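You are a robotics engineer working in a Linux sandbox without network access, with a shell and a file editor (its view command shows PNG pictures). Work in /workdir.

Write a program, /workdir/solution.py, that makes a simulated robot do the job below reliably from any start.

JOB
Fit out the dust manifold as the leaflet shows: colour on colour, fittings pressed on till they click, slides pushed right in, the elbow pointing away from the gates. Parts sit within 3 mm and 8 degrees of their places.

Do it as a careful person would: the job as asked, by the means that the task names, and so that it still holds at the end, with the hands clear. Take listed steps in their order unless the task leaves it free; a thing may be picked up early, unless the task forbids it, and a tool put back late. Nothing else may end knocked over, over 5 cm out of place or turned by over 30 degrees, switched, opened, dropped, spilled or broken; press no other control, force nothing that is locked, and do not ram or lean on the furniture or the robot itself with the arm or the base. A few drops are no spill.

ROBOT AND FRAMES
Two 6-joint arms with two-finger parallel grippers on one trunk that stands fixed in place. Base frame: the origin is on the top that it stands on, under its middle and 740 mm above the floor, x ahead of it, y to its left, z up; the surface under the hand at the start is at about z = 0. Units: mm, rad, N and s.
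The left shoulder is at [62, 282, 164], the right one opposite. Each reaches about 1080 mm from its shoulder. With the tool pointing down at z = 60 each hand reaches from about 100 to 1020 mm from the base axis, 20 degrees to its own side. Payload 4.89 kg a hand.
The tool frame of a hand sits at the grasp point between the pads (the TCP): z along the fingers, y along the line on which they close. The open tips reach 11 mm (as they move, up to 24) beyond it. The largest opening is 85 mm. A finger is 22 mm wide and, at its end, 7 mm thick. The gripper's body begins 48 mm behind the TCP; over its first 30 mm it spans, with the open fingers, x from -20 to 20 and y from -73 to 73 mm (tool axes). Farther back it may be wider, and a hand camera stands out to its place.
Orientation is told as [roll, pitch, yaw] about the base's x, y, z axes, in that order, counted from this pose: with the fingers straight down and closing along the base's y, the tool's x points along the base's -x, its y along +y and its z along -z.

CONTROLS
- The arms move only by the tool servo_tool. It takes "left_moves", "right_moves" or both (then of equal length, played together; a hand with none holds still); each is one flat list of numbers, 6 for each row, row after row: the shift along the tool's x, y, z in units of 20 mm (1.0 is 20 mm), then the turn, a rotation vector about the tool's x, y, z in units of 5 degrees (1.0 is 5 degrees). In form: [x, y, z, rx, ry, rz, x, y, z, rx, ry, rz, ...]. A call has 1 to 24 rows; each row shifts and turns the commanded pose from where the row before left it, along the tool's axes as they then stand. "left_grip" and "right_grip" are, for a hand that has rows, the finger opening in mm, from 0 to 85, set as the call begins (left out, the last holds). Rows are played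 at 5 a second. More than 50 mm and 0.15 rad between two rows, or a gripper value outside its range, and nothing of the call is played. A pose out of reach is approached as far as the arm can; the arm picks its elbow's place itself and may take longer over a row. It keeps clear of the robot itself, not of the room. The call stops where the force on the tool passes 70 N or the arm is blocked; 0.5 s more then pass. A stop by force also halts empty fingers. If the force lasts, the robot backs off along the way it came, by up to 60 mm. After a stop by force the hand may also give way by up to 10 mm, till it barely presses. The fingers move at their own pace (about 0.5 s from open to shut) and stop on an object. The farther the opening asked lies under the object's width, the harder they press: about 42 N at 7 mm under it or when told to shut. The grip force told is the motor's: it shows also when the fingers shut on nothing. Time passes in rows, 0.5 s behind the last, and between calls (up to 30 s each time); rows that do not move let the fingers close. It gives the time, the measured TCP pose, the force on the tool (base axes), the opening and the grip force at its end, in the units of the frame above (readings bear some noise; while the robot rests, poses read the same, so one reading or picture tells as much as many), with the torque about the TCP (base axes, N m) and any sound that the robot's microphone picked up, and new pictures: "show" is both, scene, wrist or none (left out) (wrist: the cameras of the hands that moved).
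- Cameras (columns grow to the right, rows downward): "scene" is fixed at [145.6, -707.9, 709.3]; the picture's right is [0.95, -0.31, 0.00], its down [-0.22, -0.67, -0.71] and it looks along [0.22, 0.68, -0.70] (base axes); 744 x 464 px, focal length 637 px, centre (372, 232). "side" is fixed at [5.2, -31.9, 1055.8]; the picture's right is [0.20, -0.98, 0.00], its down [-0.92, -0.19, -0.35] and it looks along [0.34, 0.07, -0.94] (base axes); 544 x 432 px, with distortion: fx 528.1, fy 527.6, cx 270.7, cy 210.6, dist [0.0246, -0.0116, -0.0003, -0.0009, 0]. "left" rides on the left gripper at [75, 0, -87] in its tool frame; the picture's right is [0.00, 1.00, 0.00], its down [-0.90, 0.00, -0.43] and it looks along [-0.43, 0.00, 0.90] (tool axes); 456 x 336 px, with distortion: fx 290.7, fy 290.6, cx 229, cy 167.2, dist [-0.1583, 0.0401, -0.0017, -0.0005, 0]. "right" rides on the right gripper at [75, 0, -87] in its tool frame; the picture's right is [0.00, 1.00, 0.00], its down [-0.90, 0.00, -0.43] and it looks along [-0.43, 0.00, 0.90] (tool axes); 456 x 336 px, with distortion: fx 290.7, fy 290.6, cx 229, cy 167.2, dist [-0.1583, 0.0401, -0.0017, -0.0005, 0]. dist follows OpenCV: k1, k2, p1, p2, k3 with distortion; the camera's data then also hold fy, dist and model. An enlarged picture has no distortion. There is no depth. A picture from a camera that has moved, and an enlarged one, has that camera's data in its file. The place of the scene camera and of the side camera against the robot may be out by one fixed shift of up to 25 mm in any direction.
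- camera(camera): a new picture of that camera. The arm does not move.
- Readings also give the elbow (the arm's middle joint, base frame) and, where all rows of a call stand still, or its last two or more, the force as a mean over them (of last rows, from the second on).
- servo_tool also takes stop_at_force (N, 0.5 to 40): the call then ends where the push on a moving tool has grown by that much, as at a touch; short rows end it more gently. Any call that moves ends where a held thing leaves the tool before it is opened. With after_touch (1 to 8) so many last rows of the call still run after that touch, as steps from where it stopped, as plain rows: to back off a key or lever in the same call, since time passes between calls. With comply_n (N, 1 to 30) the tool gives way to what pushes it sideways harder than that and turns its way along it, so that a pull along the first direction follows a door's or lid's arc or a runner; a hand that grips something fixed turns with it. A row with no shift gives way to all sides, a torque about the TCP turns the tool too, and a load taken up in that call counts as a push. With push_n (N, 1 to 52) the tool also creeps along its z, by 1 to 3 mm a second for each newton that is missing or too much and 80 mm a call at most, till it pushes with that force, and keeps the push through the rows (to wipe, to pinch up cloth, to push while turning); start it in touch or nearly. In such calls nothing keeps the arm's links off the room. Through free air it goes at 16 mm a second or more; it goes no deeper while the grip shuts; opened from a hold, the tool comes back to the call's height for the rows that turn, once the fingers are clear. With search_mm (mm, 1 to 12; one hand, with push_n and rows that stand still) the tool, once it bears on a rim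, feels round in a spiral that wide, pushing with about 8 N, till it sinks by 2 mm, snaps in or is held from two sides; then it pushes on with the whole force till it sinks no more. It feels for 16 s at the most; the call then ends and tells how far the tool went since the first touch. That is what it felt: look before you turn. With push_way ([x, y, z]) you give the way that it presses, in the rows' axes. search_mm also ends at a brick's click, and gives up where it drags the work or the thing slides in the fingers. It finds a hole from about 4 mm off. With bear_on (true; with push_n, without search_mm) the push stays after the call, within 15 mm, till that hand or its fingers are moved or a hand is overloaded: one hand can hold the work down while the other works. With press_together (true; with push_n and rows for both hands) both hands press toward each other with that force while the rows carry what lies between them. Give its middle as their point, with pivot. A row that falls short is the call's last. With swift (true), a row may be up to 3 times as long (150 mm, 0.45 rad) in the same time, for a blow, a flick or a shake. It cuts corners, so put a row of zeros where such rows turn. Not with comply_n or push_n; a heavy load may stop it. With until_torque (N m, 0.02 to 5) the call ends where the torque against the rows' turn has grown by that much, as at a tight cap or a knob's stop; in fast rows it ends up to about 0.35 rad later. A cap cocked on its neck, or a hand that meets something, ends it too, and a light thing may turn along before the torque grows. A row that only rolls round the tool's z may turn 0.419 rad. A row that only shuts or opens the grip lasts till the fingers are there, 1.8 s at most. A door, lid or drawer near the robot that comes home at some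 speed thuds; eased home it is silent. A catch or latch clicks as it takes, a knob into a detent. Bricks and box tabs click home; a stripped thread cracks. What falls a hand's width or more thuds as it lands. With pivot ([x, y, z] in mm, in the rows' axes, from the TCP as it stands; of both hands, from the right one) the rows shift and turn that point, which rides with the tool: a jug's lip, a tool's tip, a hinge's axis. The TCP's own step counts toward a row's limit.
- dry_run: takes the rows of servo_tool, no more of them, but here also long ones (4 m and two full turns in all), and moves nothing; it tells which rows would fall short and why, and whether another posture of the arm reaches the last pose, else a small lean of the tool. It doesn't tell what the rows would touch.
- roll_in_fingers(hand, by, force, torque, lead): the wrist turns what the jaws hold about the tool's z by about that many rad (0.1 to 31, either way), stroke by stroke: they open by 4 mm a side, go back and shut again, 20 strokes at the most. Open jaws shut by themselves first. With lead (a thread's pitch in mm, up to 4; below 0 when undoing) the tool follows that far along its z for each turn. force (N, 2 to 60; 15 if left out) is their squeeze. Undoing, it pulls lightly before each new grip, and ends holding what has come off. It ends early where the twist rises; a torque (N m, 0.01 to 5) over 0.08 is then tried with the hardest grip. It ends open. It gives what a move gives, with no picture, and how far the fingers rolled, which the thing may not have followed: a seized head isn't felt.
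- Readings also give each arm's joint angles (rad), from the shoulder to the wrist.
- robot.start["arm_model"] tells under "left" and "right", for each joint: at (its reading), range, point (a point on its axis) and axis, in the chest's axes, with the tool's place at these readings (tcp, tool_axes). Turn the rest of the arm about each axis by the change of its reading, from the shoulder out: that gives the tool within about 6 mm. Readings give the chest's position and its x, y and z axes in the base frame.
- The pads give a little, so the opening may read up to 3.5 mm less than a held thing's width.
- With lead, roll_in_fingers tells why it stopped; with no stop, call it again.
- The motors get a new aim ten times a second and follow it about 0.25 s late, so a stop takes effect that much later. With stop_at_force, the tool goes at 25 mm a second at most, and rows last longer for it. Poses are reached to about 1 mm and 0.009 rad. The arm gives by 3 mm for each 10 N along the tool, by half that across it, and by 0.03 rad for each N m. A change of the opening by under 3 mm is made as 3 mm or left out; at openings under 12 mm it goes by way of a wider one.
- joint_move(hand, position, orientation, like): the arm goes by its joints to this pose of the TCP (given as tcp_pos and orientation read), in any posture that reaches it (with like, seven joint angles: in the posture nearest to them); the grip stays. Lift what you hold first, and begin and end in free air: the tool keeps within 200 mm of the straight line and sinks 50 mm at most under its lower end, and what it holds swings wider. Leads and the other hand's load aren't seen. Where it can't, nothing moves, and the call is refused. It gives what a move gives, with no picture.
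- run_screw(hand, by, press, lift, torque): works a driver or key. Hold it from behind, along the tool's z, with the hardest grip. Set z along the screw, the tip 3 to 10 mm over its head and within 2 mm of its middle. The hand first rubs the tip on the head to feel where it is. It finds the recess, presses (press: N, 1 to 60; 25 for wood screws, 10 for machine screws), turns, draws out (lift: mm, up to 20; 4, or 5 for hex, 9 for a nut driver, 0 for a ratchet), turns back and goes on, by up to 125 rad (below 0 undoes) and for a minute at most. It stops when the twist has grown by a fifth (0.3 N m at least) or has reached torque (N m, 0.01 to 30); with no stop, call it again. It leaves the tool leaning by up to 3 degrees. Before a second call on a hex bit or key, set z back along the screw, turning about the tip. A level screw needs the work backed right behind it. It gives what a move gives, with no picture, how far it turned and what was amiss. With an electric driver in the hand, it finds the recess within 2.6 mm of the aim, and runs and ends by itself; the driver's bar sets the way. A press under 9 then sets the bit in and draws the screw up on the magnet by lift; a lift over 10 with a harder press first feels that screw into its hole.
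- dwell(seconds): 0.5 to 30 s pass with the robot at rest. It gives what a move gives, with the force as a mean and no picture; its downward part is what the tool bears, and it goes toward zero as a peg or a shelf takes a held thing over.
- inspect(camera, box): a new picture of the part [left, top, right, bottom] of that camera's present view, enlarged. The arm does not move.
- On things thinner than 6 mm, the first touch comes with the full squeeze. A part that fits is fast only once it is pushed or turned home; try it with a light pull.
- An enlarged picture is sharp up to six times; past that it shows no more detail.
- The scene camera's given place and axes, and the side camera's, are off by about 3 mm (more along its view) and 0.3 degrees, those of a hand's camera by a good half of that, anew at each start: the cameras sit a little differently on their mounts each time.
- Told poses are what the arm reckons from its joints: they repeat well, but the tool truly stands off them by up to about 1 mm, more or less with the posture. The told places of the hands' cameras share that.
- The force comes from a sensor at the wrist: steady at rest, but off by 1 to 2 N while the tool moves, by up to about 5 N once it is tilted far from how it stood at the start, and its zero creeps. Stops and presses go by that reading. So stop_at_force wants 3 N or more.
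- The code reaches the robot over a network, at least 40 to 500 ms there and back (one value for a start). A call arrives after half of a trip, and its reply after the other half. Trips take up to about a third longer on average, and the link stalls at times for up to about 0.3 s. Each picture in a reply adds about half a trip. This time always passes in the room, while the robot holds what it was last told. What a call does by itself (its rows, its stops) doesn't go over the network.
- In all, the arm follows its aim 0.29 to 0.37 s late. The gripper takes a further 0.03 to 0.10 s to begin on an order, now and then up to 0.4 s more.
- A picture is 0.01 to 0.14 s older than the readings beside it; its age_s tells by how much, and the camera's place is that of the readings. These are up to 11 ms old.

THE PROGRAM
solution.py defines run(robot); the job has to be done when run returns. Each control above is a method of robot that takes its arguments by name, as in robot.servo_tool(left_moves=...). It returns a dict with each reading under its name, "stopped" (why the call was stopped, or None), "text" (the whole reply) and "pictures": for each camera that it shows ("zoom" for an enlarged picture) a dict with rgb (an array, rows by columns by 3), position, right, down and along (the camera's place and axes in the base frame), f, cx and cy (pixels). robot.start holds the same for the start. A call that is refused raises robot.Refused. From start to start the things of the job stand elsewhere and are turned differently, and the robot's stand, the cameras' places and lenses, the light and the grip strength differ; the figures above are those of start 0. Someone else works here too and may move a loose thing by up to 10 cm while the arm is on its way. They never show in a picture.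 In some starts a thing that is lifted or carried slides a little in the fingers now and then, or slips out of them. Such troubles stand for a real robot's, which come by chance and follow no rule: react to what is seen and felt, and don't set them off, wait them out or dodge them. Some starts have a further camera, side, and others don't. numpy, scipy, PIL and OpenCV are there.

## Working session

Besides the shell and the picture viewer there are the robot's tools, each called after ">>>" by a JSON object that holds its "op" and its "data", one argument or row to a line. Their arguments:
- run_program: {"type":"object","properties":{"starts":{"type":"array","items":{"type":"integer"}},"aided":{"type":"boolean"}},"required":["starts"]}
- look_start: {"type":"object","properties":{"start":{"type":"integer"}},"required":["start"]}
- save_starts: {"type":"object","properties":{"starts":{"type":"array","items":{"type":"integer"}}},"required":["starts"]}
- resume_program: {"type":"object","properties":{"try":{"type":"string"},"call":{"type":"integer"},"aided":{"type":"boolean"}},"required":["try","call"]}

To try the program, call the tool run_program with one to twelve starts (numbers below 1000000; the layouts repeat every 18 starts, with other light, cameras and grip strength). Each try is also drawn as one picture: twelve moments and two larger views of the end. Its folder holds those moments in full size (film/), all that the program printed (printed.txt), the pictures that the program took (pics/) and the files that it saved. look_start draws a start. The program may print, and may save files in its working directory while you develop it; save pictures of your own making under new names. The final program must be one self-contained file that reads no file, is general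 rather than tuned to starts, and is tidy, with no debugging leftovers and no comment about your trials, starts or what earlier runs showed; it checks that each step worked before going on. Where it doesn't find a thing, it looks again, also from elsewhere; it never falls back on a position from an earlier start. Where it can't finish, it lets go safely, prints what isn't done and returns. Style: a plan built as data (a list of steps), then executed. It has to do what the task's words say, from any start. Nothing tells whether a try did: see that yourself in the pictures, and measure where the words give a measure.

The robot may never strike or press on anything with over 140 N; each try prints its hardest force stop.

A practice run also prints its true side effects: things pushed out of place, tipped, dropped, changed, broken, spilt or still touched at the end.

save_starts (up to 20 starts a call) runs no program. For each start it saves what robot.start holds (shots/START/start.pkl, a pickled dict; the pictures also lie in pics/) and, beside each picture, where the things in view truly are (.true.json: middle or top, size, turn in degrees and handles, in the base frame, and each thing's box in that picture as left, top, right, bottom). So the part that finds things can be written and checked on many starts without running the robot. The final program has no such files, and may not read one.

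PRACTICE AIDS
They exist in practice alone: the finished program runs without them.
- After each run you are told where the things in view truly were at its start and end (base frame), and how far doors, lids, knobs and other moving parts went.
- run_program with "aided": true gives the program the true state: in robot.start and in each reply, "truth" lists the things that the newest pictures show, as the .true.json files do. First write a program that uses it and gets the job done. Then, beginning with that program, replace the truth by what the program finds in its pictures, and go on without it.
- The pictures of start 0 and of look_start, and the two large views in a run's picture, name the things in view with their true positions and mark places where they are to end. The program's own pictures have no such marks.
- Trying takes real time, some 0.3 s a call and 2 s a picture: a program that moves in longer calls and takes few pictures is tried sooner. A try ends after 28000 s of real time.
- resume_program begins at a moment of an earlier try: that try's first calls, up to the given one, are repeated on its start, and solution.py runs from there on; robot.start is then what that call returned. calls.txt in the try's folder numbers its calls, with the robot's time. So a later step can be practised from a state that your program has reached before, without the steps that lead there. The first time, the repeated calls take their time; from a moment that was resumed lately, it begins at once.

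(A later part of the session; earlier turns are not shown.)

```bash
cd /workdir && cat src/40_search* src/50_arm* src/60_world*
```

```text
# ======================================================================================
# Searching a picture for a thing
# ======================================================================================

def colour_shares(rgb):
    """How much each pixel is of each colour, from 0 to 1."""
    r, g, b = np.moveaxis(np.log(rgb + 4), -1, 0)
    warm, green = r - b, g - (r + b) / 2
    shares = {"red": np.clip(-green / 0.15 - 0.7, 0, 1) * (warm > 0.3),
              "yellow": np.clip(green / 0.15 - 1.5, 0, 1),
              "blue": np.clip(-warm / 0.25 - 1.3, 0, 1)}
    shares["any"] = np.ones_like(r)
    shares["grey"] = np.clip(1 - sum(shares[colour] for colour in COLOURS), 0, 1) * np.clip((0.75 - warm) / 0.3, 0, 1)
    return shares


BINS = 8   # of edge directions


def edge_maps(picture, grid, pitch, colour):
    """The picture laid on a level grid: one map for each edge direction, and one of the colour."""
    pixels, depths = picture.project(grid)
    image = sample(picture.smooth(0.7 * pitch * picture.f / np.median(depths)), pixels)
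    seen = picture.shows(grid)
    seen &= np.isinf(cv2.remap(picture.screen, *np.moveaxis(np.float32(pixels), -1, 0), cv2.INTER_NEAREST))
    scale = 8 * (cv2.blur(image.mean(2), (7, 7)) + 30)[..., None]
    dx, dy = (cv2.Sobel(image, cv2.CV_32F, *order) / scale for order in ((1, 0), (0, 1)))
    double = np.sum((dx + 1j * dy) ** 2, 2)
    strength = np.abs(double) / (np.abs(double) + 0.035 ** 2) * cv2.erode(np.uint8(seen), np.ones((3, 3)))
    maps = []
    for k in range(BINS):
        facing = np.cos(np.angle(double) - 2 * np.pi * k / BINS)
        along = np.float32(strength * np.maximum(-facing, 0) ** 2)
        maps.append(cv2.GaussianBlur(cv2.dilate(along, np.ones((3, 3))), (0, 0), 1.0))
    maps = np.where(seen, np.maximum(maps - 0.4 * np.mean(maps, 0), 0), 0.12)
    return np.uint8(255 * maps[:, ::2, ::2]), np.float32(colour_shares(image)[colour] * seen)[::2, ::2]


def orientations(kind, tilt, count):
    """Rotations with the z axis up to tilt from the vertical; count sets how close they lie."""
    axes = [Z] + [axis for axis in directions(count) if angle_between(axis, Z) < tilt]
    spins = np.array([turn(Z, angle)[:3, :3] for angle in kind.spins])
    return np.concatenate([swing(Z, axis)[:3, :3] @ spins for axis in axes])


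def search(picture, thing, rotations, around, reach, count=1, distinct=None):
    """The best matches of the thing's outline, as (score, pose). It rests as high as the point around."""
    kind, side = thing.kind, 16
    small = kind.radius < 100
    pitch = 1.0 if small else 2.5
    heights = around[2] - np.min(rotations[:, 2] @ (kind.points - kind.middle).T, 1)
    level, tiles = np.median(heights), int(np.ceil(reach / (side * pitch)))
    border = int(0.8 * kind.radius / pitch)
    steps = (np.arange(2 * (tiles * side + 2 * border)) - tiles * side - 2 * border) * pitch
    grid = np.stack(np.broadcast_arrays(around[0] + steps, around[1] + steps[:, None], level), -1)
    maps, colour = edge_maps(picture, grid, pitch, thing.colour)
    colour = np.minimum(cv2.GaussianBlur(colour, (0, 0), 0.2 * kind.radius / pitch) / 0.5, 1)
    windows = np.lib.stride_tricks.sliding_window_view(maps, (side, side), (1, 2))
    found = []
    for row, column in itertools.product(border + side * np.arange(tiles), repeat=2):
        tint = colour[row:row + side, column:column + side]
        if tint.max() < 0.5:
            continue
        middles = grid[2 * row + side, 2 * column + side] + (heights - level)[:, None] * Z
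        views = np.argmax(np.einsum("ni,nij->nj", picture.eye - middles, rotations) @ VIEWS.T, 1)
        local = np.array([kind.template(view) for view in views])
        points = (local[..., :3] - kind.middle) @ rotations.transpose(0, 2, 1) + middles[:, None] - picture.eye
        ends = points + local[..., 3:] @ rotations.transpose(0, 2, 1)
        points, ends = (picture.eye[:2] + p[..., :2] * (level - picture.eye[2]) / np.minimum(p[..., 2:], -20)
                        for p in (points, ends))
        bins = np.round(np.arctan2(*(ends - points).T[::-1]).T / np.pi * BINS).astype(int) % BINS
        cells = np.round((points - grid[0, 0, :2]) / (2 * pitch) - side / 2).astype(int)
        cells = np.clip(cells, 0, windows.shape[1] - 1)
        scores = windows[bins, cells[..., 1], cells[..., 0]].sum(1, dtype=np.uint16) * (tint / 255 / local.shape[1])
        scores = scores.reshape(len(rotations), -1)
        for k in np.argsort(-scores.max(1))[:60]:
            v, u = divmod(scores[k].argmax(), side)
            middle = middles[k] + 2 * pitch * np.array([u - side / 2, v - side / 2, 0])
            found.append((scores[k].max(), pose(rotations[k], middle) @ shift(-kind.middle)))
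    best = []
    for score, T in sorted(found, key=lambda match: -match[0]):
        if len(best) < count and all(distinct(T, other) for _, other in best):
            best.append((score, T))
    return best


def rest_gap(world, thing, T):
    """How far a thing in pose T would float over the table and the other things; below 0, sink in."""
    return world.things_distance(apply(T, thing.kind.points), (thing,)).min()


def merit(world, picture, thing, T):
    """How well a loose thing in pose T explains the picture, less how unlikely that pose is."""
    kind, gap = thing.kind, rest_gap(world, thing, T)
    in_sight = min(1, picture.shows(apply(T, kind.points)).mean() / 0.75)
    leaning = np.interp(tilt_of(T), [0, 15, 26, 40], [0, 0.045, 0.045, 0.1]) * (kind is not ELBOW)
    floating = 0.02 * max(0, -3 - gap, gap - (20 if kind is SLIDE else 12))
    unexplained = max(0, clutter(picture, kind.shape, T) - (0.25 if kind is GATE else 0.15))
    return in_sight * agreement(picture, kind.shape, T) - leaning - floating - unexplained


def recognise(world, picture, thing, around):
    """The pose, resting near a point, that explains the picture best, as (merit, pose)."""
    kind, reach = thing.kind, 32 if thing.kind is ELBOW else 16

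    def best_of(poses, count):
        return sorted(((merit(world, picture, thing, T), T) for T in poses), key=lambda match: -match[0])[:count]

    rotations = orientations(kind, 181, 120) if thing.tumbled else orientations(kind, 26, 300)
    matches = search(picture, thing, rotations, around, reach, 12, lambda A, B: kind.difference(A, B) > 5)
    matches += search(picture, thing, orientations(kind, 0, 1), around, reach)
    poses = [fit(picture, kind.shape, T, (3, 2), LEVEL, every=2) for _, T in matches]
    poses = [T for _, T in best_of([fit(picture, kind.shape, T, (2.5, 1.8, 1.2), every=2) for T in poses], 4)]
    if kind is ELBOW:
        poses += [fit(picture, kind.shape, T @ ELBOW_SWAP, (4, 3, 2), every=2) for T in poses[:2]]
    return (best_of([fit(picture, kind.shape, T, FINE[1:]) for T in poses], 1) or [(0, None)])[0]


def search_leaflet(picture):
    """The pose by the wall in which the sheet is most plainly paler than what lies around it: (score, pose)."""
    paleness = np.log(picture.smooth(1)[..., 2] + 4)
    edges = LEAFLET.shape.edges[::3]
    outward = np.cross(edges[:, 3:6], LEAFLET_FACE[:3, 2])
    places = np.array([shift(x, y, 0) for x in range(400, 600, 5) for y in range(-220, 180, 8)])
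    poses = np.concatenate([places @ turn(Z, yaw) for yaw in LEAFLET.spins])
    inner, outer = (placed(poses, edges[:, :3] + side * outward) for side in (-6, 6))
    contrast = sample(paleness, picture.project(inner)[0]) - sample(paleness, picture.project(outer)[0])
    scores = np.mean(np.clip(contrast / 0.2, -1, 1) * (picture.shows(inner) & picture.shows(outer)), 1)
    return scores.max(), fit(picture, LEAFLET.shape, poses[scores.argmax()], (5, 4, 3, 2), ON_TABLE)


def lettering(picture, T):
    """How strongly letters show on the front face of a gate in pose T; None if that face is not in sight."""
    x, z = np.meshgrid(np.arange(-19, 19.1, 0.5), np.arange(4, 9.1))
    band = apply(T, np.stack([x, np.full_like(x, -28), z], -1))
    if -T[:3, 1] @ unit(picture.eye - band.mean((0, 1))) < 0.22 or picture.shows(band).mean() < 0.95:
        return None
    rows = np.log(sample(picture.smooth(1), picture.project(band)[0]) + 10)
    ripple = np.linalg.norm(cv2.GaussianBlur(rows, (5, 3), 0) - cv2.GaussianBlur(rows, (17, 3), 0), axis=2)
    return np.median(ripple[:, 8:-8].mean(0))


def colour_share(picture, points, colour):
    """How much of a colour shows at these points."""
    points = points[picture.shows(points)]
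    if not len(points):
        return 0.0
    return colour_shares(sample(picture.smooth(1), picture.project(points[None])[0]))[colour].mean()


def spigot_colours(picture, T):
    """The colours of the front row of spigots of a base in pose T, or None if they are not plain to see."""
    a = np.radians(np.arange(0, 360, 10))
    rim = np.stack([16.4 * np.cos(a), FRONT_ROW + 16.4 * np.sin(a), np.full_like(a, BASE_TOP + 12)], 1)
    shares = [{colour: colour_share(picture, apply(T, rim + x * X), colour) for colour in COLOURS} for x in SPIGOT_X]
    order = max(itertools.permutations(COLOURS), key=lambda order: sum(map(dict.get, shares, order)))
    return order if np.median(list(map(dict.get, shares, order))) > 0.3 else None


# ======================================================================================
# The robot's body: kinematics, and balls that stand for its links
# ======================================================================================

def spin(axis, angles):
    """Rotation matrices about one of the three axes, one for each angle (rad)."""
    i, j = (axis + 1) % 3, (axis + 2) % 3
    R = np.tile(np.eye(3), (len(angles), 1, 1))
    R[:, i, i] = R[:, j, j] = np.cos(angles)
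    R[:, j, i] = np.sin(angles)
    R[:, i, j] = -R[:, j, i]
    return R


class Arm:
    """One arm. The right one is the left one's mirror image, so both are worked out as a left one."""

    # base, shoulder, upper arm, elbow, forearm, and the three links of the wrist
    RADII = np.array([66, 62, 52, 58, 42, 44, 44, 42])
    BALLS = (3, 4, 9, 4, 10, 5, 4, 4)

    def __init__(self, model, chest):
        kept = [0, 1, 3, 4, 5, 6]
        points, axes = np.array(model["point"])[kept] + chest, np.array(model["axis"])[kept]
        self.mirror = np.array([1, np.sign(points[0, 1]), 1])
        self.origin = points[0] * self.mirror
        self.upper, self.fore = (np.linalg.norm(np.cross(points[k + 1] - points[k], axes[1])) for k in (1, 2))
        self.offset = abs((points[4] - points[0]) @ axes[1])
        self.wrist = abs((points[5] - points[4]) @ axes[4])
        self.tool = abs((np.array(model["tcp"]) + chest - points[4]) @ axes[5])
        self.low, self.high = np.array(model["range"])[kept].T + [[0.11], [-0.11]]
        self.low[2], self.low[4], self.high[4] = 0.4, 0.35, np.pi - 0.35   # off the singular postures

    def chain(self, Q):
        """Tool poses (n, 4, 4) and the ends of the links' axes (n, 8, 2, 3) for joint angles (n, 6)."""
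        Q = np.atleast_2d(Q)
        pan = spin(2, -Q[:, 0])
        side = -pan[:, :, 1]
        upper, fore = ((pan @ spin(1, a))[:, :, 2] for a in (Q[:, 1], Q[:, 1] + Q[:, 2]))
        bent = pan @ spin(1, Q[:, 1] + Q[:, 2] - Q[:, 3])
        R = bent @ spin(0, Q[:, 4] - np.pi / 2) @ spin(2, Q[:, 5]) @ TOOL_DOWN[:3, :3]
        shoulder = np.tile(self.origin, (len(Q), 1))
        elbow = shoulder + self.upper * upper
        first = elbow + self.fore * fore
        second = first + self.offset * side
        third = second + self.wrist * bent[:, :, 0]
        links = np.array([(shoulder * [1, 1, 0], shoulder + 15 * Z),
                          (shoulder + 38 * side, shoulder + 158 * side),
                          (shoulder + 138 * side, elbow + 138 * side),
                          (elbow + 20 * side, elbow + 150 * side),
                          (elbow + 7 * side, first + 7 * side),
                          (first - 13 * side, second),
                          (second - 12 * bent[:, :, 0], third + 10 * bent[:, :, 0]),
                          (third - 20 * R[:, :, 2], third + 80 * R[:, :, 2])])
        T = np.tile(HERE, (len(Q), 1, 1))
        T[:, :3, :3] = R * np.outer(self.mirror, self.mirror)
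        T[:, :3, 3] = (third + self.tool * R[:, :, 2]) * self.mirror
        return T, links.transpose(2, 0, 1, 3) * self.mirror

    def solve(self, T):
        """Joint angles (n, 6) for tool poses; rows of nan where the arm does not get there."""
        T = np.reshape(T, (-1, 4, 4))
        R = T[:, :3, :3] * np.outer(self.mirror, self.mirror)
        w = T[:, :3, 3] * self.mirror - self.tool * R[:, :, 2] - self.origin
        radius = np.hypot(w[:, 0], w[:, 1])
        pan = np.arctan2(w[:, 1], w[:, 0]) + np.arcsin(np.minimum(self.offset / radius, 1))
        N = spin(2, -pan) @ R @ TOOL_DOWN[:3, :3]
        bent, lean = np.arctan2(N[:, 0, 2], N[:, 2, 2]), -np.arcsin(np.clip(N[:, 1, 2], -1, 1))
        rest = spin(0, -lean) @ spin(1, -bent) @ N
        out = w[:, 0] * np.cos(pan) + w[:, 1] * np.sin(pan) - self.wrist * np.cos(bent)
        up = w[:, 2] + self.wrist * np.sin(bent)
        cosine = (out ** 2 + up ** 2 - self.upper ** 2 - self.fore ** 2) / (2 * self.upper * self.fore)
        elbow = np.arccos(np.clip(cosine, -1, 1))
        lift = np.arctan2(out, up) - np.arctan2(self.fore * np.sin(elbow), self.upper + self.fore * np.cos(elbow))
        Q = np.stack([-pan, lift, elbow, lift + elbow - bent, lean + np.pi / 2,
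                      np.arctan2(rest[:, 1, 0], rest[:, 0, 0])], 1)
        Q[np.any((Q < self.low) | (Q > self.high), 1) | (radius < self.offset + 25)] = np.nan
        return Q

    def link_balls(self, links):
        """Centres (n, k, 3) and radii (k) of balls along the links, and the link that each is on."""
        link = np.repeat(np.arange(8), self.BALLS)
        share = np.concatenate([np.linspace(0, 1, n) for n in self.BALLS])[:, None]
        return links[:, link, 0] * (1 - share) + links[:, link, 1] * share, self.RADII[link], link


def placed(T, balls):
    """Centres (n, k, 3) of balls given in a frame, for n poses of that frame."""
    return balls[:, :3] @ T[:, :3, :3].transpose(0, 2, 1) + T[:, None, :3, 3]


# ======================================================================================
# What is known of the room, and ways through it
# ======================================================================================

class Trouble(Exception):
    """Something did not go as planned; another try may help."""


class Stuck(Exception):
    """The job cannot be finished."""


@dataclass(eq=False)
class Thing:
    name: str
    kind: Kind
    colour: str
    tumbled: bool = False         # whether it may lie any way up
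    pose: np.ndarray = None       # None while its place is not known
    last_pose: np.ndarray = None  # where it was when it went missing
    front_known: bool = False     # of a gate: whether its pose tells on which side the slot is
    host: "Thing" = None          # what it is fitted to
    seat: np.ndarray = None       # its pose in the host's frame
    proud: bool = False           # whether it is in its place, but not yet right home

    @property
    def middle(self):
        return apply(self.pose, self.kind.middle)

    def distance(self, points):
        return self.kind.shape.distance(apply(inverse(self.pose), points), filled=True)


def unseen_leaflet_distance(points):
    """Distance to all the room that the leaflet may take up, as long as it has not been found."""
    return np.maximum(box_distance(points, (420, -360, -50), (900, 320, 265)),
                      (points - 420 * X) @ unit([-np.sqrt(3), 0, 1]))


JOINT_LEVERS = np.array([600, 500, 400, 330, 330, 330])   # mm of way that a radian counts for
ARM_MARGINS = np.array([22, 22, 48, 38] + [22] * 5)       # what each link keeps from the other arm
FREE_AIR = 15                                             # clearance for fast moves


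class World:
    def __init__(self, robot, things):
        self.robot, self.things = robot, {thing.name: thing for thing in things}
        self.left, self.right = self.hands = [Hand(self, side) for side in ("left", "right")]
        self.left.other, self.right.other = self.right, self.left
        self.random = np.random.default_rng(0)
        self.base, self.spigot_colours = self.things["base"], None
        self.heard = ""          # the sounds since this was last cleared
        self.failed_grips = []   # tool poses at which the fingers got no hold

    def call(self, control, **arguments):
        try:
            reply = getattr(self.robot, control)(**arguments)
        except self.robot.Refused as refusal:
            raise Trouble(f"{control} was refused: {refusal}") from None
        self.heard += " ".join(line for line in reply["text"].splitlines() if line.startswith("heard"))
        for hand in self.hands:
            hand.read(reply)
        return reply

    def known(self, without=()):
        return [thing for thing in self.things.values() if thing.pose is not None and thing not in without]

    def relocate(self, thing, T):
        """Note a new pose; what is fitted to the thing goes along."""
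        thing.pose = T
        for part in self.things.values():
            if part.host is thing:
                self.relocate(part, None if T is None else T @ part.seat)

    def lose(self, thing):
        """Note that a thing's place is no longer known."""
        thing.last_pose, thing.tumbled = thing.pose, thing.kind is not BASE
        thing.host, thing.front_known, thing.proud = None, False, False
        self.relocate(thing, None)

    def furniture_distance(self, points):
        """Distance to the workplace's bounds: the wall with its shelf, the side bench, the robot's middle post."""
        leaflet = self.things["leaflet"].pose   # it stands before the wall, so the wall is at least that far
        p = points - (0 if leaflet is None else max(0, leaflet[0, 3] - 465)) * X
        brackets = np.maximum(box_distance(p, (405, -325, 480), (900, 235, 900)),
                              (p - (405, 0, 598)) @ unit([-0.44, 0, -1]))
        return np.minimum.reduce([630 - p[..., 0], 1000 - np.abs(p[..., 1]), brackets,
                                  box_distance(p, (348, -345, 600), (900, 265, 900)),
                                  box_distance(points, (-900, -1400, -100), (320, -720, 170)),
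                                  rod_distance(points, (0, 0, 0), (0, 0, 60), 50),
                                  box_distance(points, (-100, -27, 92), (75, 27, 111), fillet=6),
                                  rod_distance(points, (0, 0, 130), (-140, 0, 800), 20)])

    def things_distance(self, points, without=(), within=100):
        """Distance to the table and to the things on it; exact only up to within."""
        nearest = points[..., 2].copy()
        for thing in self.known(without):
            near = np.sum((points - thing.middle) ** 2, -1) < (thing.kind.radius + within) ** 2
            if near.any():
                nearest[near] = np.minimum(nearest[near], thing.distance(points[near]))
        if self.things["leaflet"].pose is None and self.things["leaflet"] not in without:
            nearest = np.minimum(nearest, unseen_leaflet_distance(points))
        return nearest

    def clearance(self, hand, Q, gap, held=None, others=None, other_gap=None, without=()):
        """The room to spare (mm) in each posture Q, with one row for each posture of the other arm.

        held is the load's kind and its pose in the tool frame.
        """
        arm, gripper = hand.arm, gripper_balls(gap)
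        T, links = arm.chain(Q)
        if held:
            gripper = np.vstack([gripper, np.pad(apply(held[1], held[0].points), ((0, 0), (0, 1)))])
        tool = placed(T, gripper)
        centres, radii, link = arm.link_balls(links)
        centres, radii = np.concatenate([centres, tool], 1), np.concatenate([radii, gripper[:, 3]])
        link = np.concatenate([link, np.full(len(gripper), 8)])
        allowance = np.where(link < 8, 12, np.where(radii > 15, 4, 0))
        moving = link > 1
        spare = [self.things_distance(centres[:, moving], (hand.load, *without)) - (radii + allowance)[moving],
                 self.furniture_distance(centres[:, moving]) - radii[moving] - 10]
        for own, first, margin in ((0, 5, 32), (1, 5, 30), (2, 5, 30), (4, 8, 22), (5, 8, 0)):
            ends = links[:, own, :, None]
            spare.append(rod_distance(centres[:, link >= first], ends[:, 0], ends[:, 1], arm.RADII[own])
                         - radii[link >= first] - margin)
        alone = np.min([part.min(1) for part in spare], 0)
        rows = []
        for posture in [hand.other.joints] if others is None else others:
            T_other, links_other = hand.other.arm.chain(posture)
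            spare = np.minimum.reduce([rod_distance(centres, *ends, radius) - np.maximum(ARM_MARGINS[link], margin)
                                       for ends, radius, margin in zip(links_other[0], arm.RADII, ARM_MARGINS)])
            balls = gripper_balls(other_gap or hand.other.gap)
            near = np.linalg.norm(centres - apply(T_other[0], -50 * Z), axis=-1) < 200
            apart_by = cdist(centres[near], placed(T_other, balls)[0]) - balls[:, 3]
            spare[near] = np.minimum(spare[near], apart_by.min(1) - 2)
            rows.append(np.minimum(alone, (spare - radii).min(1)))
        return np.array(rows)

    def route(self, hand, goal):
        """Postures that lead to the goal posture, by straight lines in joint space."""
        def clearance(Q):
            return self.clearance(hand, Q, hand.gap, hand.held)[0]

        ends = np.array([hand.joints, goal])
        at_ends = clearance(ends)

        def is_clear(a, b):
            Q = np.linspace(a, b, int(np.linalg.norm((b - a) * JOINT_LEVERS) / 14) + 2)
            leaving = at_ends - 2 + 0.08 * cdist(Q * JOINT_LEVERS, ends * JOINT_LEVERS)
            return np.all(clearance(Q) >= np.minimum(leaving.min(1), FREE_AIR))

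        if is_clear(*ends):
            return list(ends)
        tools = hand.arm.chain(ends)[0]
        raised = hand.arm.solve([shift(0, 0, up) @ T for T in tools for up in (-30, 30, 70, 120, 180)])
        folded = np.linspace(*ends, 7)
        folded[:, 1:5] = hand.rests[0][1:5]
        for count in (20, 70, 70, 70):
            share, width = self.random.uniform((-0.1, 0.1), (1.1, 0.6), (3000, 2)).T[..., None]
            scattered = ends[0] + share * (ends[1] - ends[0]) + width * self.random.normal(size=(3000, 6))
            T = hand.arm.chain(scattered)[0]
            tame = (T[:, 2, 2] < tools[:, 2, 2].max() + 0.25) & (T[:, 2, 3] > min(*tools[:, 2, 3], 150))
            nodes = np.vstack([raised, folded, scattered[tame]])
            nodes = nodes[np.all((nodes > hand.arm.low) & (nodes < hand.arm.high), 1)][:8 * count]
            path = shortest_path(np.vstack([ends, nodes[clearance(nodes) > FREE_AIR + 10][:count]]), is_clear)
            if path:
                return path
        raise Trouble(f"no free way for the {hand.side} arm")


def shortest_path(nodes, is_clear):
    """The shortest chain of postures from the first to the second whose links are all clear, or None."""
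    lengths, checked = cdist(nodes * JOINT_LEVERS, nodes * JOINT_LEVERS) + 60, {}
    while len(checked) < 300:
        before = dijkstra(lengths, indices=1, return_predecessors=True)[1]
        if before[0] < 0:
            break
        path = [0]
        while path[-1] != 1:
            path.append(before[path[-1]])
        for edge in zip(path, path[1:]):
            if edge not in checked:
                checked[edge] = is_clear(*nodes[list(edge)])
            if not checked[edge]:
                lengths[edge] = lengths[edge[::-1]] = np.inf
                break
        else:
            return list(nodes[path])
    return None
```

```bash
cd /workdir && cat src/70_hand* src/75_find* src/80_fetch*
```

```text
# ======================================================================================
# A hand: its moves and its camera
# ======================================================================================

@dataclass(order=True)
class Option:
    """One of several ways that a hand could take, with the posture that the other arm needs for it."""
    cost: float
    index: int
    hand: "Hand" = field(compare=False)
    poses: np.ndarray = field(compare=False)
    rest: np.ndarray = field(compare=False)


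class Hand:
    def __init__(self, world, side):
        start = world.robot.start
        self.world, self.side, self.other = world, side, None
        self.arm = Arm(start["arm_model"][side], np.asarray(start["chest position"]))
        self.load, self.grip, self.idle_force = None, None, np.zeros(3)
        self.read(start)
        self.lens = start["pictures"][side]
        self.camera = inverse(self.pose) @ Picture(self.lens).camera
        self.camera_forward = 0.0   # how far the camera truly sits ahead of its given place
        folded = self.arm.solve(shift((self.arm.origin * [1, 1, 0] + [370, -134, 260]) * self.arm.mirror) @ TOOL_DOWN)[0]
        self.rests = [np.r_[-np.radians(pan), folded[1:]] for pan in (55, 100, 145)]

    def read(self, reply):
        if f"{self.side}_tcp_pos" in reply:
            R = Rotation.from_euler("xyz", reply[f"{self.side}_orientation"]).as_matrix()
            self.pose = pose(R, reply[f"{self.side}_tcp_pos"]) @ TOOL_DOWN
            self.joints = np.delete(reply[f"{self.side}_joint angles"], 2)
            self.gap, self.force = reply[f"{self.side}_finger_gap"], np.array(reply[f"{self.side}_wrist_force"])
        self.carry_along()

    def carry_along(self):
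        if self.load:
            self.load.pose = self.pose @ inverse(self.grip.pose)

    @property
    def has_dropped(self):
        return self.load is not None and self.gap < self.grip.width - 12

    @property
    def held(self):
        return self.load and (self.load.kind, inverse(self.grip.pose))

    def play(self, poses, gap=None, **manner):
        """Go through these tool poses, one in each row. Gives the last reply."""
        steps = [inverse(a) @ b for a, b in zip([self.pose, *poses], poses)]
        rows = [np.r_[step[:3, 3] / 20, np.degrees(rotvec_of(step)) / 5] for step in steps]
        if gap is not None:
            manner[f"{self.side}_grip"] = float(gap)
        for first in range(0, len(rows), 24):
            moves = {f"{self.side}_moves": np.round(rows[first:first + 24], 5).ravel().tolist()}
            reply = self.world.call("servo_tool", **moves, **manner)
            if self.has_dropped:
                raise Trouble(f"the {self.load.name} slipped out of the fingers")
            if reply["stopped"]:
                break
        return reply

    def follow(self, poses, gap=None):
        """Play poses in free air, and make sure of the arrival."""
        reply = self.play(poses, gap)
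        if reply["stopped"] or apart(self.pose, poses[-1])[0] > 6:
            raise Trouble(f"the {self.side} hand did not arrive: {reply['stopped'] or 'it fell short'}")
        self.idle_force = np.clip(self.force, -3, 3)

    def line(self, T, step=40):
        distance, angle = apart(self.pose, T)
        count = int(max(distance / step, angle / 7)) + 1
        return [between(self.pose, T, k / count) for k in range(1, count + 1)]

    def travel(self, posture, gap=None):
        if gap is not None and abs(gap - self.gap) > 2:
            self.set_gap(gap)
        corners = self.world.route(self, posture)
        poses = []
        for a, b in zip(corners, corners[1:]):
            T = self.arm.chain(np.linspace(a, b, 41))[0]
            fastest = np.max([apart(*pair) for pair in zip(T, T[1:])], 0) * 40
            count = int(max(fastest[0] / 46, fastest[1] / 7.8, np.abs(b - a).max() / 0.2)) + 1
            poses += list(self.arm.chain(np.linspace(a, b, count + 1)[1:])[0])
        self.follow(poses)

    def set_gap(self, gap):
        self.play([self.pose], gap)

    def push(self, way, force, rows=5, **manner):
        """Creep along a direction till the push, over the force felt in free air, is so strong."""
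        force = np.clip(force - self.idle_force @ way, 1, 50)
        self.play([self.pose] * rows, push_n=float(force), push_way=(way @ self.pose[:3, :3]).tolist(), **manner)

    def let_go(self):
        """Open the fingers and draw them back."""
        opening, self.load = self.grip.opening, None
        self.set_gap(opening)
        self.follow(self.line(approach(self.pose)[0], 20))

    def options(self, ways, gap, held=None, extra=0.0, without=(), rests=None, least=1.5):
        """The ways (n, k, 4, 4: k tool poses each) that the arm can take, the cheapest first."""
        ways, rests = np.asarray(ways), self.other.rests if rests is None else rests
        Q = self.arm.solve(ways).reshape(len(ways), -1, 6)
        reached = np.flatnonzero(np.all(np.abs(Q - Q[:, :1]) < 1, (1, 2)))
        if not len(reached):
            return []
        Q = Q[reached]
        room = self.world.clearance(self, Q.reshape(-1, 6), gap, held, rests, without=without)
        room = room.reshape(len(rests), len(Q), -1).min(2)
        costs = (np.linalg.norm((Q[:, 0] - self.joints) * JOINT_LEVERS, axis=1)
                 + 0.5 * np.linalg.norm((np.array(rests) - self.other.joints) * JOINT_LEVERS, axis=1)[:, None]
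                 + np.broadcast_to(extra, len(ways))[reached] + 12 * np.maximum(12 - room, 0) ** 2)
        costs[room < least] = np.inf
        return sorted(Option(costs[r, k], index, self, ways[index], rests[r])
                      for k, (index, r) in enumerate(zip(reached, costs.argmin(0))) if np.isfinite(costs[r, k]))

    def begin(self, option, gap=None):
        """Get the other arm out of the way, and go to the first pose of the way."""
        if np.abs(self.other.joints - option.rest).max() > 0.05:
            if self.world.clearance(self.other, option.rest, self.other.gap).min() < FREE_AIR:
                self.travel(self.rests[0])
            self.other.travel(option.rest)
        self.travel(self.arm.solve(option.poses[0])[0], gap)

    def body(self, posture=None):
        """Centres and radii of the balls of the whole arm."""
        T, links = self.arm.chain(self.joints if posture is None else posture)
        centres, radii, _ = self.arm.link_balls(links)
        gripper = gripper_balls(self.gap)
        tool = placed(T if posture is not None else self.pose[None], gripper)
        return np.vstack([centres[0], tool[0]]), np.concatenate([radii, gripper[:, 3]])

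    def look(self, subject=None, point=None, radius=None):
        """A picture of a thing: the whole view, or an enlarged one that reaches so far around a point."""
        if point is None:
            shot = self.world.call("camera", camera=self.side)["pictures"][self.side]
        else:
            lens, seen = self.lens, apply(inverse(self.pose @ self.camera), point)
            matrix = np.array([[lens["f"], 0, lens["cx"]], [0, lens.get("fy", lens["f"]), lens["cy"]], [0, 0, 1.0]])
            pixel = cv2.projectPoints(seen[None], np.zeros(3), np.zeros(3), matrix,
                                      np.array(lens.get("dist", np.zeros(5)), float))[0].ravel()
            size = np.array(lens["rgb"].shape[1::-1])
            half = size / 2 * np.clip(2 * lens["f"] * radius / max(seen[2], 1) / size[1], 1 / 6, 0.98)
            middle = np.clip(pixel, half, size - half)
            box = np.round(np.r_[middle - half, middle + half]).astype(int).tolist()
            shot = self.world.call("inspect", camera=self.side, box=box)["pictures"]["zoom"]
        picture = Picture(shot, self.camera_forward)
        self.pose = picture.camera @ shift(0, 0, -self.camera_forward) @ inverse(self.camera)   # now that it has settled
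        self.carry_along()
        picture.mark_robot(*map(np.concatenate, zip(self.body(), self.other.body())))
        picture.screen_with(self.world.known((subject,)), 0 if point is None else floor_under(point))
        return picture

    def viewpoints(self, point, distance):
        """Tool poses from which the camera has the point in the part of its view above the fingers."""
        sight = apply(self.camera, distance * unit([0, -0.13, 1]))
        return np.array([shift(point) @ turn(Z, yaw) @ turn(Y, pitch) @ turn(X, roll) @ TOOL_DOWN @ shift(-sight)
                         for yaw in range(0, 360, 20) for pitch in (-30, -15, 0, 15) for roll in (-20, 0, 20)])


def floor_under(point):
    """The height up to which things cannot hide this point: over the base, its top lies behind it."""
    return BASE_TOP + 3 if point[2] > BASE_TOP + 5 else 0


def from_side(side):
    """A wish for take_view: to look from this direction."""
    return lambda eyes: 4000 * (1 - eyes @ unit(side))


def take_view(world, point, distance, wish, subject=None, hands=None):
    """Bring a hand's camera to where it sees the point, and give that hand.

    wish(directions from the point to the eye) gives a further cost for each viewpoint.
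    """
    options = []
    for hand in hands or world.hands:
        if not hand.load:
            poses = np.concatenate([hand.viewpoints(point, share * distance) for share in (1, 0.8)])
            eyes = (poses @ hand.camera)[:, :3, 3]
            extra = 4 * (distance - np.linalg.norm(eyes - point, axis=1)) + wish(unit(eyes - point))
            options += hand.options(poses[:, None], hand.gap, extra=extra, least=FREE_AIR)
    for option in sorted(options):
        hand = option.hand
        eye = (option.poses[0] @ hand.camera)[:3, 3]
        sight = point + np.linspace(0.2, 0.8, 12)[:, None] * (eye - point)
        own, other = hand.body(hand.arm.solve(option.poses[0])), hand.other.body(option.rest)
        links = sum(Arm.BALLS[:5])
        centres, radii = np.vstack([own[0][:links], other[0]]), np.concatenate([own[1][:links], other[1]])
        if (min((cdist(sight, centres) - radii).min(), world.furniture_distance(sight).min()) > 20
                and world.things_distance(sight, (subject,)).min() > 10):
            hand.begin(option)
            return hand
    raise Trouble("no hand gets a view of the place")


# ======================================================================================
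# Finding things
# ======================================================================================

# Places to look at, the likelier ones first; together their views cover the table.
SPOTS = [(300, 0), (330, -330), (330, 280), (120, 250), (450, -400), (170, -280),
         (450, 330), (0, 180), (300, 520), (300, -560), (0, -180)]
FLOORS = (6, 70, 100)   # heights at which parts may rest: on the table, on the base, on fitted parts
SURE = 0.47   # least agreement of a pose with an enlarged picture


def find_leaflet(world):
    """Find the leaflet: the hands must keep off it, and its drawings must not be taken for parts."""
    leaflet = world.things["leaflet"]
    for side in (0, 0.35, -0.35, 0.6, -0.6):
        wanted = unit([-0.6, side, 0.8])
        hand = take_view(world, np.array([540, -20, 90]), 400, lambda eyes: 8000 * (1 - eyes @ wanted), leaflet)
        score, T = search_leaflet(hand.look())
        if score > 0.42 - 0.15 * abs(side):
            leaflet.pose = T
            return
    raise Trouble("could not find the leaflet")


def turning_side(count):
    """Straight up at first, then a new slant each time."""
    return unit([np.cos(2.2 * count), np.sin(2.2 * count), 2]) if count else Z


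def find(world, things):
    """Look till the places of these things are known: first where one was last seen, then all over."""
    def missing():
        return [thing for thing in things if thing.pose is None and not thing.host]

    for sweep in range(4):
        if sweep == 2 and world.base.pose is not None:   # one part may have been taken for another
            for part in world.known([world.base, world.things["leaflet"]] + [hand.load for hand in world.hands]):
                if not part.host:
                    world.lose(part)
        places = [([thing], apply(thing.last_pose, thing.kind.middle)[:2]) for thing in missing()
                  if thing.last_pose is not None]
        for sought, spot in places + [(things, spot) for spot in SPOTS]:
            if set(sought) & set(missing()):
                try:
                    hand = take_view(world, np.array([*spot, 20.0]), 380 - 35 * sweep, from_side(turning_side(sweep)))
                except Trouble:
                    continue
                identify(world, hand, missing())
        if not missing():
            return
        for thing in missing():
            thing.tumbled = thing.kind is not BASE
    raise Stuck("could not find the " + ", the ".join(thing.name for thing in missing()))


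def identify(world, hand, wanted):
    """Search the hand's view for the base and, once that is known, for the wanted parts."""
    wide, base = hand.look(), world.base
    centre = wide.at_height(wide.size * [0.5, 0.45], 20)[:2]
    if base.pose is None:
        find_base(world, wide, centre)
    checked = []
    for part in wanted:
        if part.pose is not None or base.pose is None:
            continue
        kind, matches = part.kind, []
        rotations = orientations(kind, 181, 30) if part.tumbled else orientations(kind, 25 * (kind is CUFF), 100)
        for floor in FLOORS if part.tumbled and part.last_pose is not None else FLOORS[:1]:
            around, reach = (np.r_[centre, floor], 290) if floor < BASE_TOP else (np.r_[base.middle[:2], floor], 190)
            wide.screen_with(world.known(), floor_under(around))
            matches += [(score, floor, T) for score, T in search(wide, part, rotations, around, reach, 4, kind.far_apart)
                        if score > 0.3 and abs(rest_gap(world, part, T)) < 25]
        for _, floor, T in sorted(matches, key=lambda match: -match[0])[:5]:
            middle = apply(T, kind.middle)
            if part.pose is None and all(np.linalg.norm(middle - other) > 20 for other in checked):
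                checked.append(middle)
                check_part(world, hand.look(None, middle, 62), part.colour, np.r_[middle[:2], floor])


def find_base(world, picture, around):
    base = world.base
    for _, T in search(picture, base, orientations(BASE, 0, 1), np.r_[around, 0], 290, 6,
                       lambda A, B: BASE.difference(A, B) > 15):
        if base.last_pose is not None and apart(T, base.last_pose)[1] > 80:
            continue
        world.relocate(base, T)
        picture.screen_with(world.known((base,)))
        T = fit(picture, BASE.shape, T, (10, 7, 5, 3, 2), ON_TABLE)
        colours = world.spigot_colours or spigot_colours(picture, T)
        found = colours and agreement(picture, BASE.shape, T, 2) > SURE
        world.relocate(base, T if found else None)
        if found:
            world.spigot_colours = colours
            return


def calibrate(world, hand):
    """The base stands on the table, so its seeming height tells how far off the camera's given place is."""
    take_view(world, world.base.middle + 30 * Z, 310, from_side(Z), world.base, [hand])
    picture = hand.look(world.base)
    score, T = refit(picture, world.base, LEVEL)
    if score > SURE:
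        hand.camera_forward += np.clip(T[2, 3] / -picture.camera[2, 2], -7, 7)


def check_part(world, picture, colour, around):
    """Tell which part of that colour rests about there, if any, and note its pose."""
    alike = [thing for thing in world.things.values() if thing.colour == colour]
    rivals = {thing.kind: thing for thing in sorted(alike, key=lambda thing: (thing.pose is None, thing.tumbled))}
    score, T, part = max(((*recognise(world, picture, thing, around), thing) for thing in rivals.values()),
                         key=lambda match: match[0])
    if score > SURE and part.pose is None and not part.host:
        part.pose, part.tumbled = T, part.kind is ELBOW or tilt_of(T) > 26
        if part.kind is GATE:
            read_front(world, part, picture)


def refit(picture, thing, freedom=FREE):
    """The pose of a thing that lies about where it is thought to be, as (agreement, pose)."""
    kind, matches = thing.kind, []
    axes = picture.camera[:3, :3].T if freedom is FREE else (X, Y)
    nudges = [HERE] + [shift(way * 7 * axis) for axis in axes[:2] for way in (-1, 1)]
    if freedom is FREE:
        nudges += [about(thing.middle, turn(axis, way * 14)) for axis in axes for way in (-1, 1)]
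    for nudge, reaches in [(HERE, FINE)] + [(nudge, (4, 3) + FINE) for nudge in nudges]:
        T = kind.aligned(fit(picture, kind.shape, nudge @ thing.pose, reaches + (0.5,), freedom), thing.pose)
        matches.append((agreement(picture, kind.shape, T), T))
        if matches[-1][0] > 0.7:
            break
    return max(matches, key=lambda match: match[0] - 0.012 * min(kind.difference(match[1], thing.pose), 10))


def read_front(world, gate, picture):
    """Turn the gate's frame to its lettered face if that shows. Gives the normals of the blank faces."""
    blank = []
    for T in gate.pose @ GATE.turns:
        face = apply(T, (0, -28, 6.5))
        sight = face + np.linspace(0.05, 0.4, 15)[:, None] * (picture.eye - face)
        ripple = lettering(picture, T)
        if ripple is not None and world.things_distance(sight, (gate,)).min() > 1:
            if ripple > 0.07:
                gate.pose, gate.front_known = T, True
            elif ripple < 0.035:
                blank.append(-T[:3, 1])
    return blank


def look_again(world, hand, part):
    """Measure a part that lies on the table anew. Gives the picture, or None if the part has gone."""
    picture = hand.look(part, part.middle, part.kind.radius + 16)
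    anew = recognise(world, picture, part, np.r_[part.middle[:2], apply(part.pose, part.kind.points)[:, 2].min()])
    near = refit(picture, part)[1]
    score, T = max(anew, (merit(world, picture, part, near), near), key=lambda match: match[0])
    if score < SURE:
        world.lose(part)
        return None
    part.front_known &= part.kind.difference(T, part.pose) < 8
    part.pose = part.kind.aligned(T, part.pose)
    return picture


def find_front(world, gate):
    """Look at the gate's sides till the one with the slot is known."""
    blank = []
    for attempt in range(6):
        unseen = [T for T in gate.pose @ GATE.turns if all(-T[:3, 1] @ normal < 0.7 for normal in blank)]
        if len(unseen) == 1 and not gate.front_known:
            gate.pose, gate.front_known = unseen[0], True
        if gate.front_known:
            return
        normals = np.array([-T[:3, 1] for T in unseen or gate.pose @ GATE.turns])
        weights = world.random.uniform(0.8, 1.2, len(normals)) ** attempt
        hand = take_view(world, gate.middle, 260, lambda eyes: -1500 * np.clip(eyes @ normals.T / 0.1 - 2.7, 0, 1) @ weights, gate)
        picture = look_again(world, hand, gate)
        if not picture:
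            raise Trouble(f"the {gate.name} is not where it was")
        blank += read_front(world, gate, picture)
    raise Trouble(f"could not see the slot of the {gate.name}")


# ======================================================================================
# Picking a part up, and passing it from hand to hand
# ======================================================================================

def approach(T):
    """Tool poses from where the hand waits and looks to a grip in pose T."""
    return [T @ shift(0, 0, -back) for back in (65, 40, 20, 0)]


def hides_blade(kind, grip):
    """Whether a grip turns a slide's blade away from the camera, so that the fingers hide its sides."""
    return kind is SLIDE and grip.pose[1, 0] < 0


def awkwardness(kind, grip):
    """The cost of a grip that leans, or that hides a blade. An elbow twists in fingers that lean much."""
    return 25 * grip.pitch + 4000 * (hides_blade(kind, grip) or (kind is ELBOW and grip.pitch > 20))


def can_push(grip):
    """Whether a grip comes from above, and lies close enough to the part's axis to push it home."""
    return tilt_of(grip.pose @ TOOL_DOWN) < 42 and np.hypot(*apply(grip.pose, 16 * Z)[:2]) < 24


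def possible_grasps(world, parts, play):
    """All ways in which a hand can lift one of these like parts, as (option, part, grip)."""
    choices, all_grips = [], [replace(grip, play=play) for grip in parts[0].kind.grips]
    for part, hand, width in itertools.product(parts, world.hands, {grip.width for grip in all_grips}):
        some = [grip for grip in all_grips if grip.width == width]
        ways = [approach(part.pose @ grip.pose) + [shift(0, 0, 70) @ part.pose @ grip.pose] for grip in some]
        extra = [25 * tilt_of(way[0] @ TOOL_DOWN) + 3000 * sum(max(apart(way[3], T)) < 25 for T in world.failed_grips)
                 for way in ways]
        choices += [(option, part, some[option.index]) for option in hand.options(ways, some[0].opening, extra=extra)]
    return choices


def choose_grasp(world, step, parts):
    """How to pick up one of the parts, as (option, part, grip); best so that no hand-over is needed."""
    choices = possible_grasps(world, parts, 13) or possible_grasps(world, parts, 5)
    for option, part, grip in sorted(choices, key=lambda choice: choice[0].cost + awkwardness(step.kind, choice[2])):
        if fitting_options(world, option.hand, step, grip, least=3):
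            return option, part, grip
    for option, part, grip in sorted(choices, key=lambda choice: choice[0].cost):
        if plan_meeting(world, option.hand, step, grip):
            return option, part, grip
    if not choices:
        raise Trouble(f"the fingers cannot get at the {parts[0].name}")
    return min(choices, key=lambda choice: choice[0].cost)


def fetch(world, step):
    """Pick up a part for the step. Gives the hand that holds it."""
    parts = [thing for thing in world.known() if step.takes(thing) and not thing.host]
    parts = [part for part in parts if part.middle[2] > BASE_TOP] or parts   # one that lies on the base is in the way
    if step.kind is GATE:
        find_front(world, parts[0])
    option, part, grip = choose_grasp(world, step, parts)
    for _ in range(3):
        hand = option.hand
        hand.begin(option, grip.opening)
        if not look_again(world, hand, part) or (step.kind is GATE and not part.front_known):
            raise Trouble(f"the {part.name} is not where it was")
        option, part, grip = choose_grasp(world, step, [part])
        if option.hand is hand and np.max(apart(hand.pose, option.poses[0])) < 20:
            take_hold(hand, part, part.pose, grip)
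            hand.follow(hand.line(shift(0, 0, 70) @ hand.pose, 20))
            return hand
    raise Trouble(f"could not settle on a grip for the {part.name}")


def take_hold(hand, part, T, grip):
    """Move in gently on a part in pose T, and grip it."""
    *_, near, _, goal = approach(T @ grip.pose)
    hand.follow(hand.line(near, 20), grip.opening)
    if hand.play(hand.line(goal, 10), stop_at_force=7)["stopped"]:
        if apart(hand.pose, goal)[0] > 8:
            hand.world.failed_grips.append(goal)
            raise Trouble(f"the fingers met something beside the {part.name}")
        hand.play([hand.pose @ shift(0, 0, -1.5)])
    hand.set_gap(0)
    if not -7 < hand.gap - grip.width < 3:
        hand.world.failed_grips.append(goal)
        hand.set_gap(grip.opening)
        raise Trouble(f"the fingers did not close on the {part.name}")
    T = shift(-hand.pose[:3, 1] * (hand.pose[:3, 1] @ (goal[:3, 3] - hand.pose[:3, 3]))) @ T
    hand.load, hand.grip = part, Grip(inverse(T) @ hand.pose, hand.gap, grip.pitch)


def measure_load(hand):
    """Find how the load sits in the fingers now."""
    part, hidden = hand.load, hides_blade(hand.load.kind, hand.grip)
    flat_on_pads = np.column_stack([FREE[:, :3], np.r_[0, 0, 0, hand.pose[:3, 1]]])
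    score, T = refit(hand.look(part, part.middle, part.kind.radius + 8), part, flat_on_pads if hidden else FREE)
    if score < SURE * (0.5 if hidden else 1):
        raise Trouble(f"cannot make out the {part.name} in the fingers")
    hand.grip.pose, part.pose = inverse(T) @ hand.pose, T


MEETING_POSES = np.array([pose(R, point) for point in ((270, 0, 230), (340, 0, 260))
                          for R in Rotation.random(1500, 0).as_matrix()])


def plan_meeting(world, giver, step, held):
    """Where the other hand can take the part over so that it can fit it: (part's pose, grip) or None."""
    taker, choices = giver.other, []
    theirs = np.vstack([gripper_balls(held.width), gripper_balls(held.opening)])
    for grip in step.kind.grips:
        ours = gripper_balls(grip.opening)
        centres = placed(np.array(approach(grip.pose)), ours)
        room = (cdist(centres.reshape(-1, 3), apply(held.pose, theirs[:, :3])) - theirs[:, 3]).min(1)
        room = np.min(room.reshape(len(centres), -1) - ours[:, 3])
        room = min(room, np.min(step.kind.shape.distance(centres, filled=True) - ours[:, 3]))
        if room > 3 and can_push(grip):
            choices.append((awkwardness(step.kind, grip) - 150 * min(room, 7), grip))
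    for _, grip in sorted(choices, key=lambda choice: choice[0])[:12]:
        if not fitting_options(world, taker, step, grip, least=3):
            continue
        hands = (giver, held), (taker, grip)
        Q = [hand.arm.solve(MEETING_POSES[:, None] @ approach(own.pose)).reshape(-1, 4, 6) for hand, own in hands]
        costs = sum(np.linalg.norm((q - hand.rests[0]) * JOINT_LEVERS, axis=2).max(1) for q, (hand, _) in zip(Q, hands))
        for k in np.argsort(costs)[:min(40, np.isfinite(costs).sum())]:
            rooms = [world.clearance(hand, Q[n][k], own.opening, others=[Q[1 - n][k, -1]], other_gap=hands[1 - n][1].width,
                                     without=(giver.load,))[0] for n, (hand, own) in enumerate(hands)]
            if all(room[0] > FREE_AIR and room.min() > 1 for room in rooms):
                return MEETING_POSES[k], grip
    return None


def hand_over(world, giver, step):
    """Pass the load to the other hand, in a grip with which that can fit it."""
    taker, part = giver.other, giver.load
    meeting = plan_meeting(world, giver, step, giver.grip)
    options = meeting and giver.options([[meeting[0] @ giver.grip.pose]], giver.gap, giver.held)
    if not options:
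        raise Trouble(f"no way to pass the {part.name} on")
    grip = meeting[1]
    giver.begin(options[0])
    measure_load(giver)
    taker.travel(taker.arm.solve(approach(part.pose @ grip.pose)[0])[0], grip.opening)
    score, T = refit(taker.look(part, part.middle, part.kind.radius + 16), part)
    if score < SURE:
        raise Trouble(f"cannot make out the {part.name} in the other hand")
    take_hold(taker, part, T, grip)
    giver.let_go()
    return taker


def put_down(world, hand):
    """Set the load down gently on a free spot of the table."""
    part, grip = hand.load, hand.grip
    level = grip.pose if can_push(grip) else TOOL_DOWN
    level = shift(0, 0, 22 - apply(level @ inverse(grip.pose), part.kind.points)[:, 2].min()) @ level
    spots = [shift(x, y, 0) @ turn(Z, yaw) @ level
             for x in range(220, 480, 60) for y in range(-480, 500, 60) for yaw in range(0, 360, 60)]
    ways = [[shift(0, 0, up) @ T for up in (90, 40, 0)] for T in spots]
    options = hand.options(ways, grip.opening, hand.held, least=FREE_AIR)
    if not options:
        raise Trouble(f"no free spot for the {part.name}")
    hand.begin(options[0])
    hand.follow(hand.line(options[0].poses[1], 20))
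    hand.play(hand.line(shift(0, 0, -30) @ options[0].poses[2], 4), stop_at_force=4)
    hand.let_go()
    world.lose(part)
```

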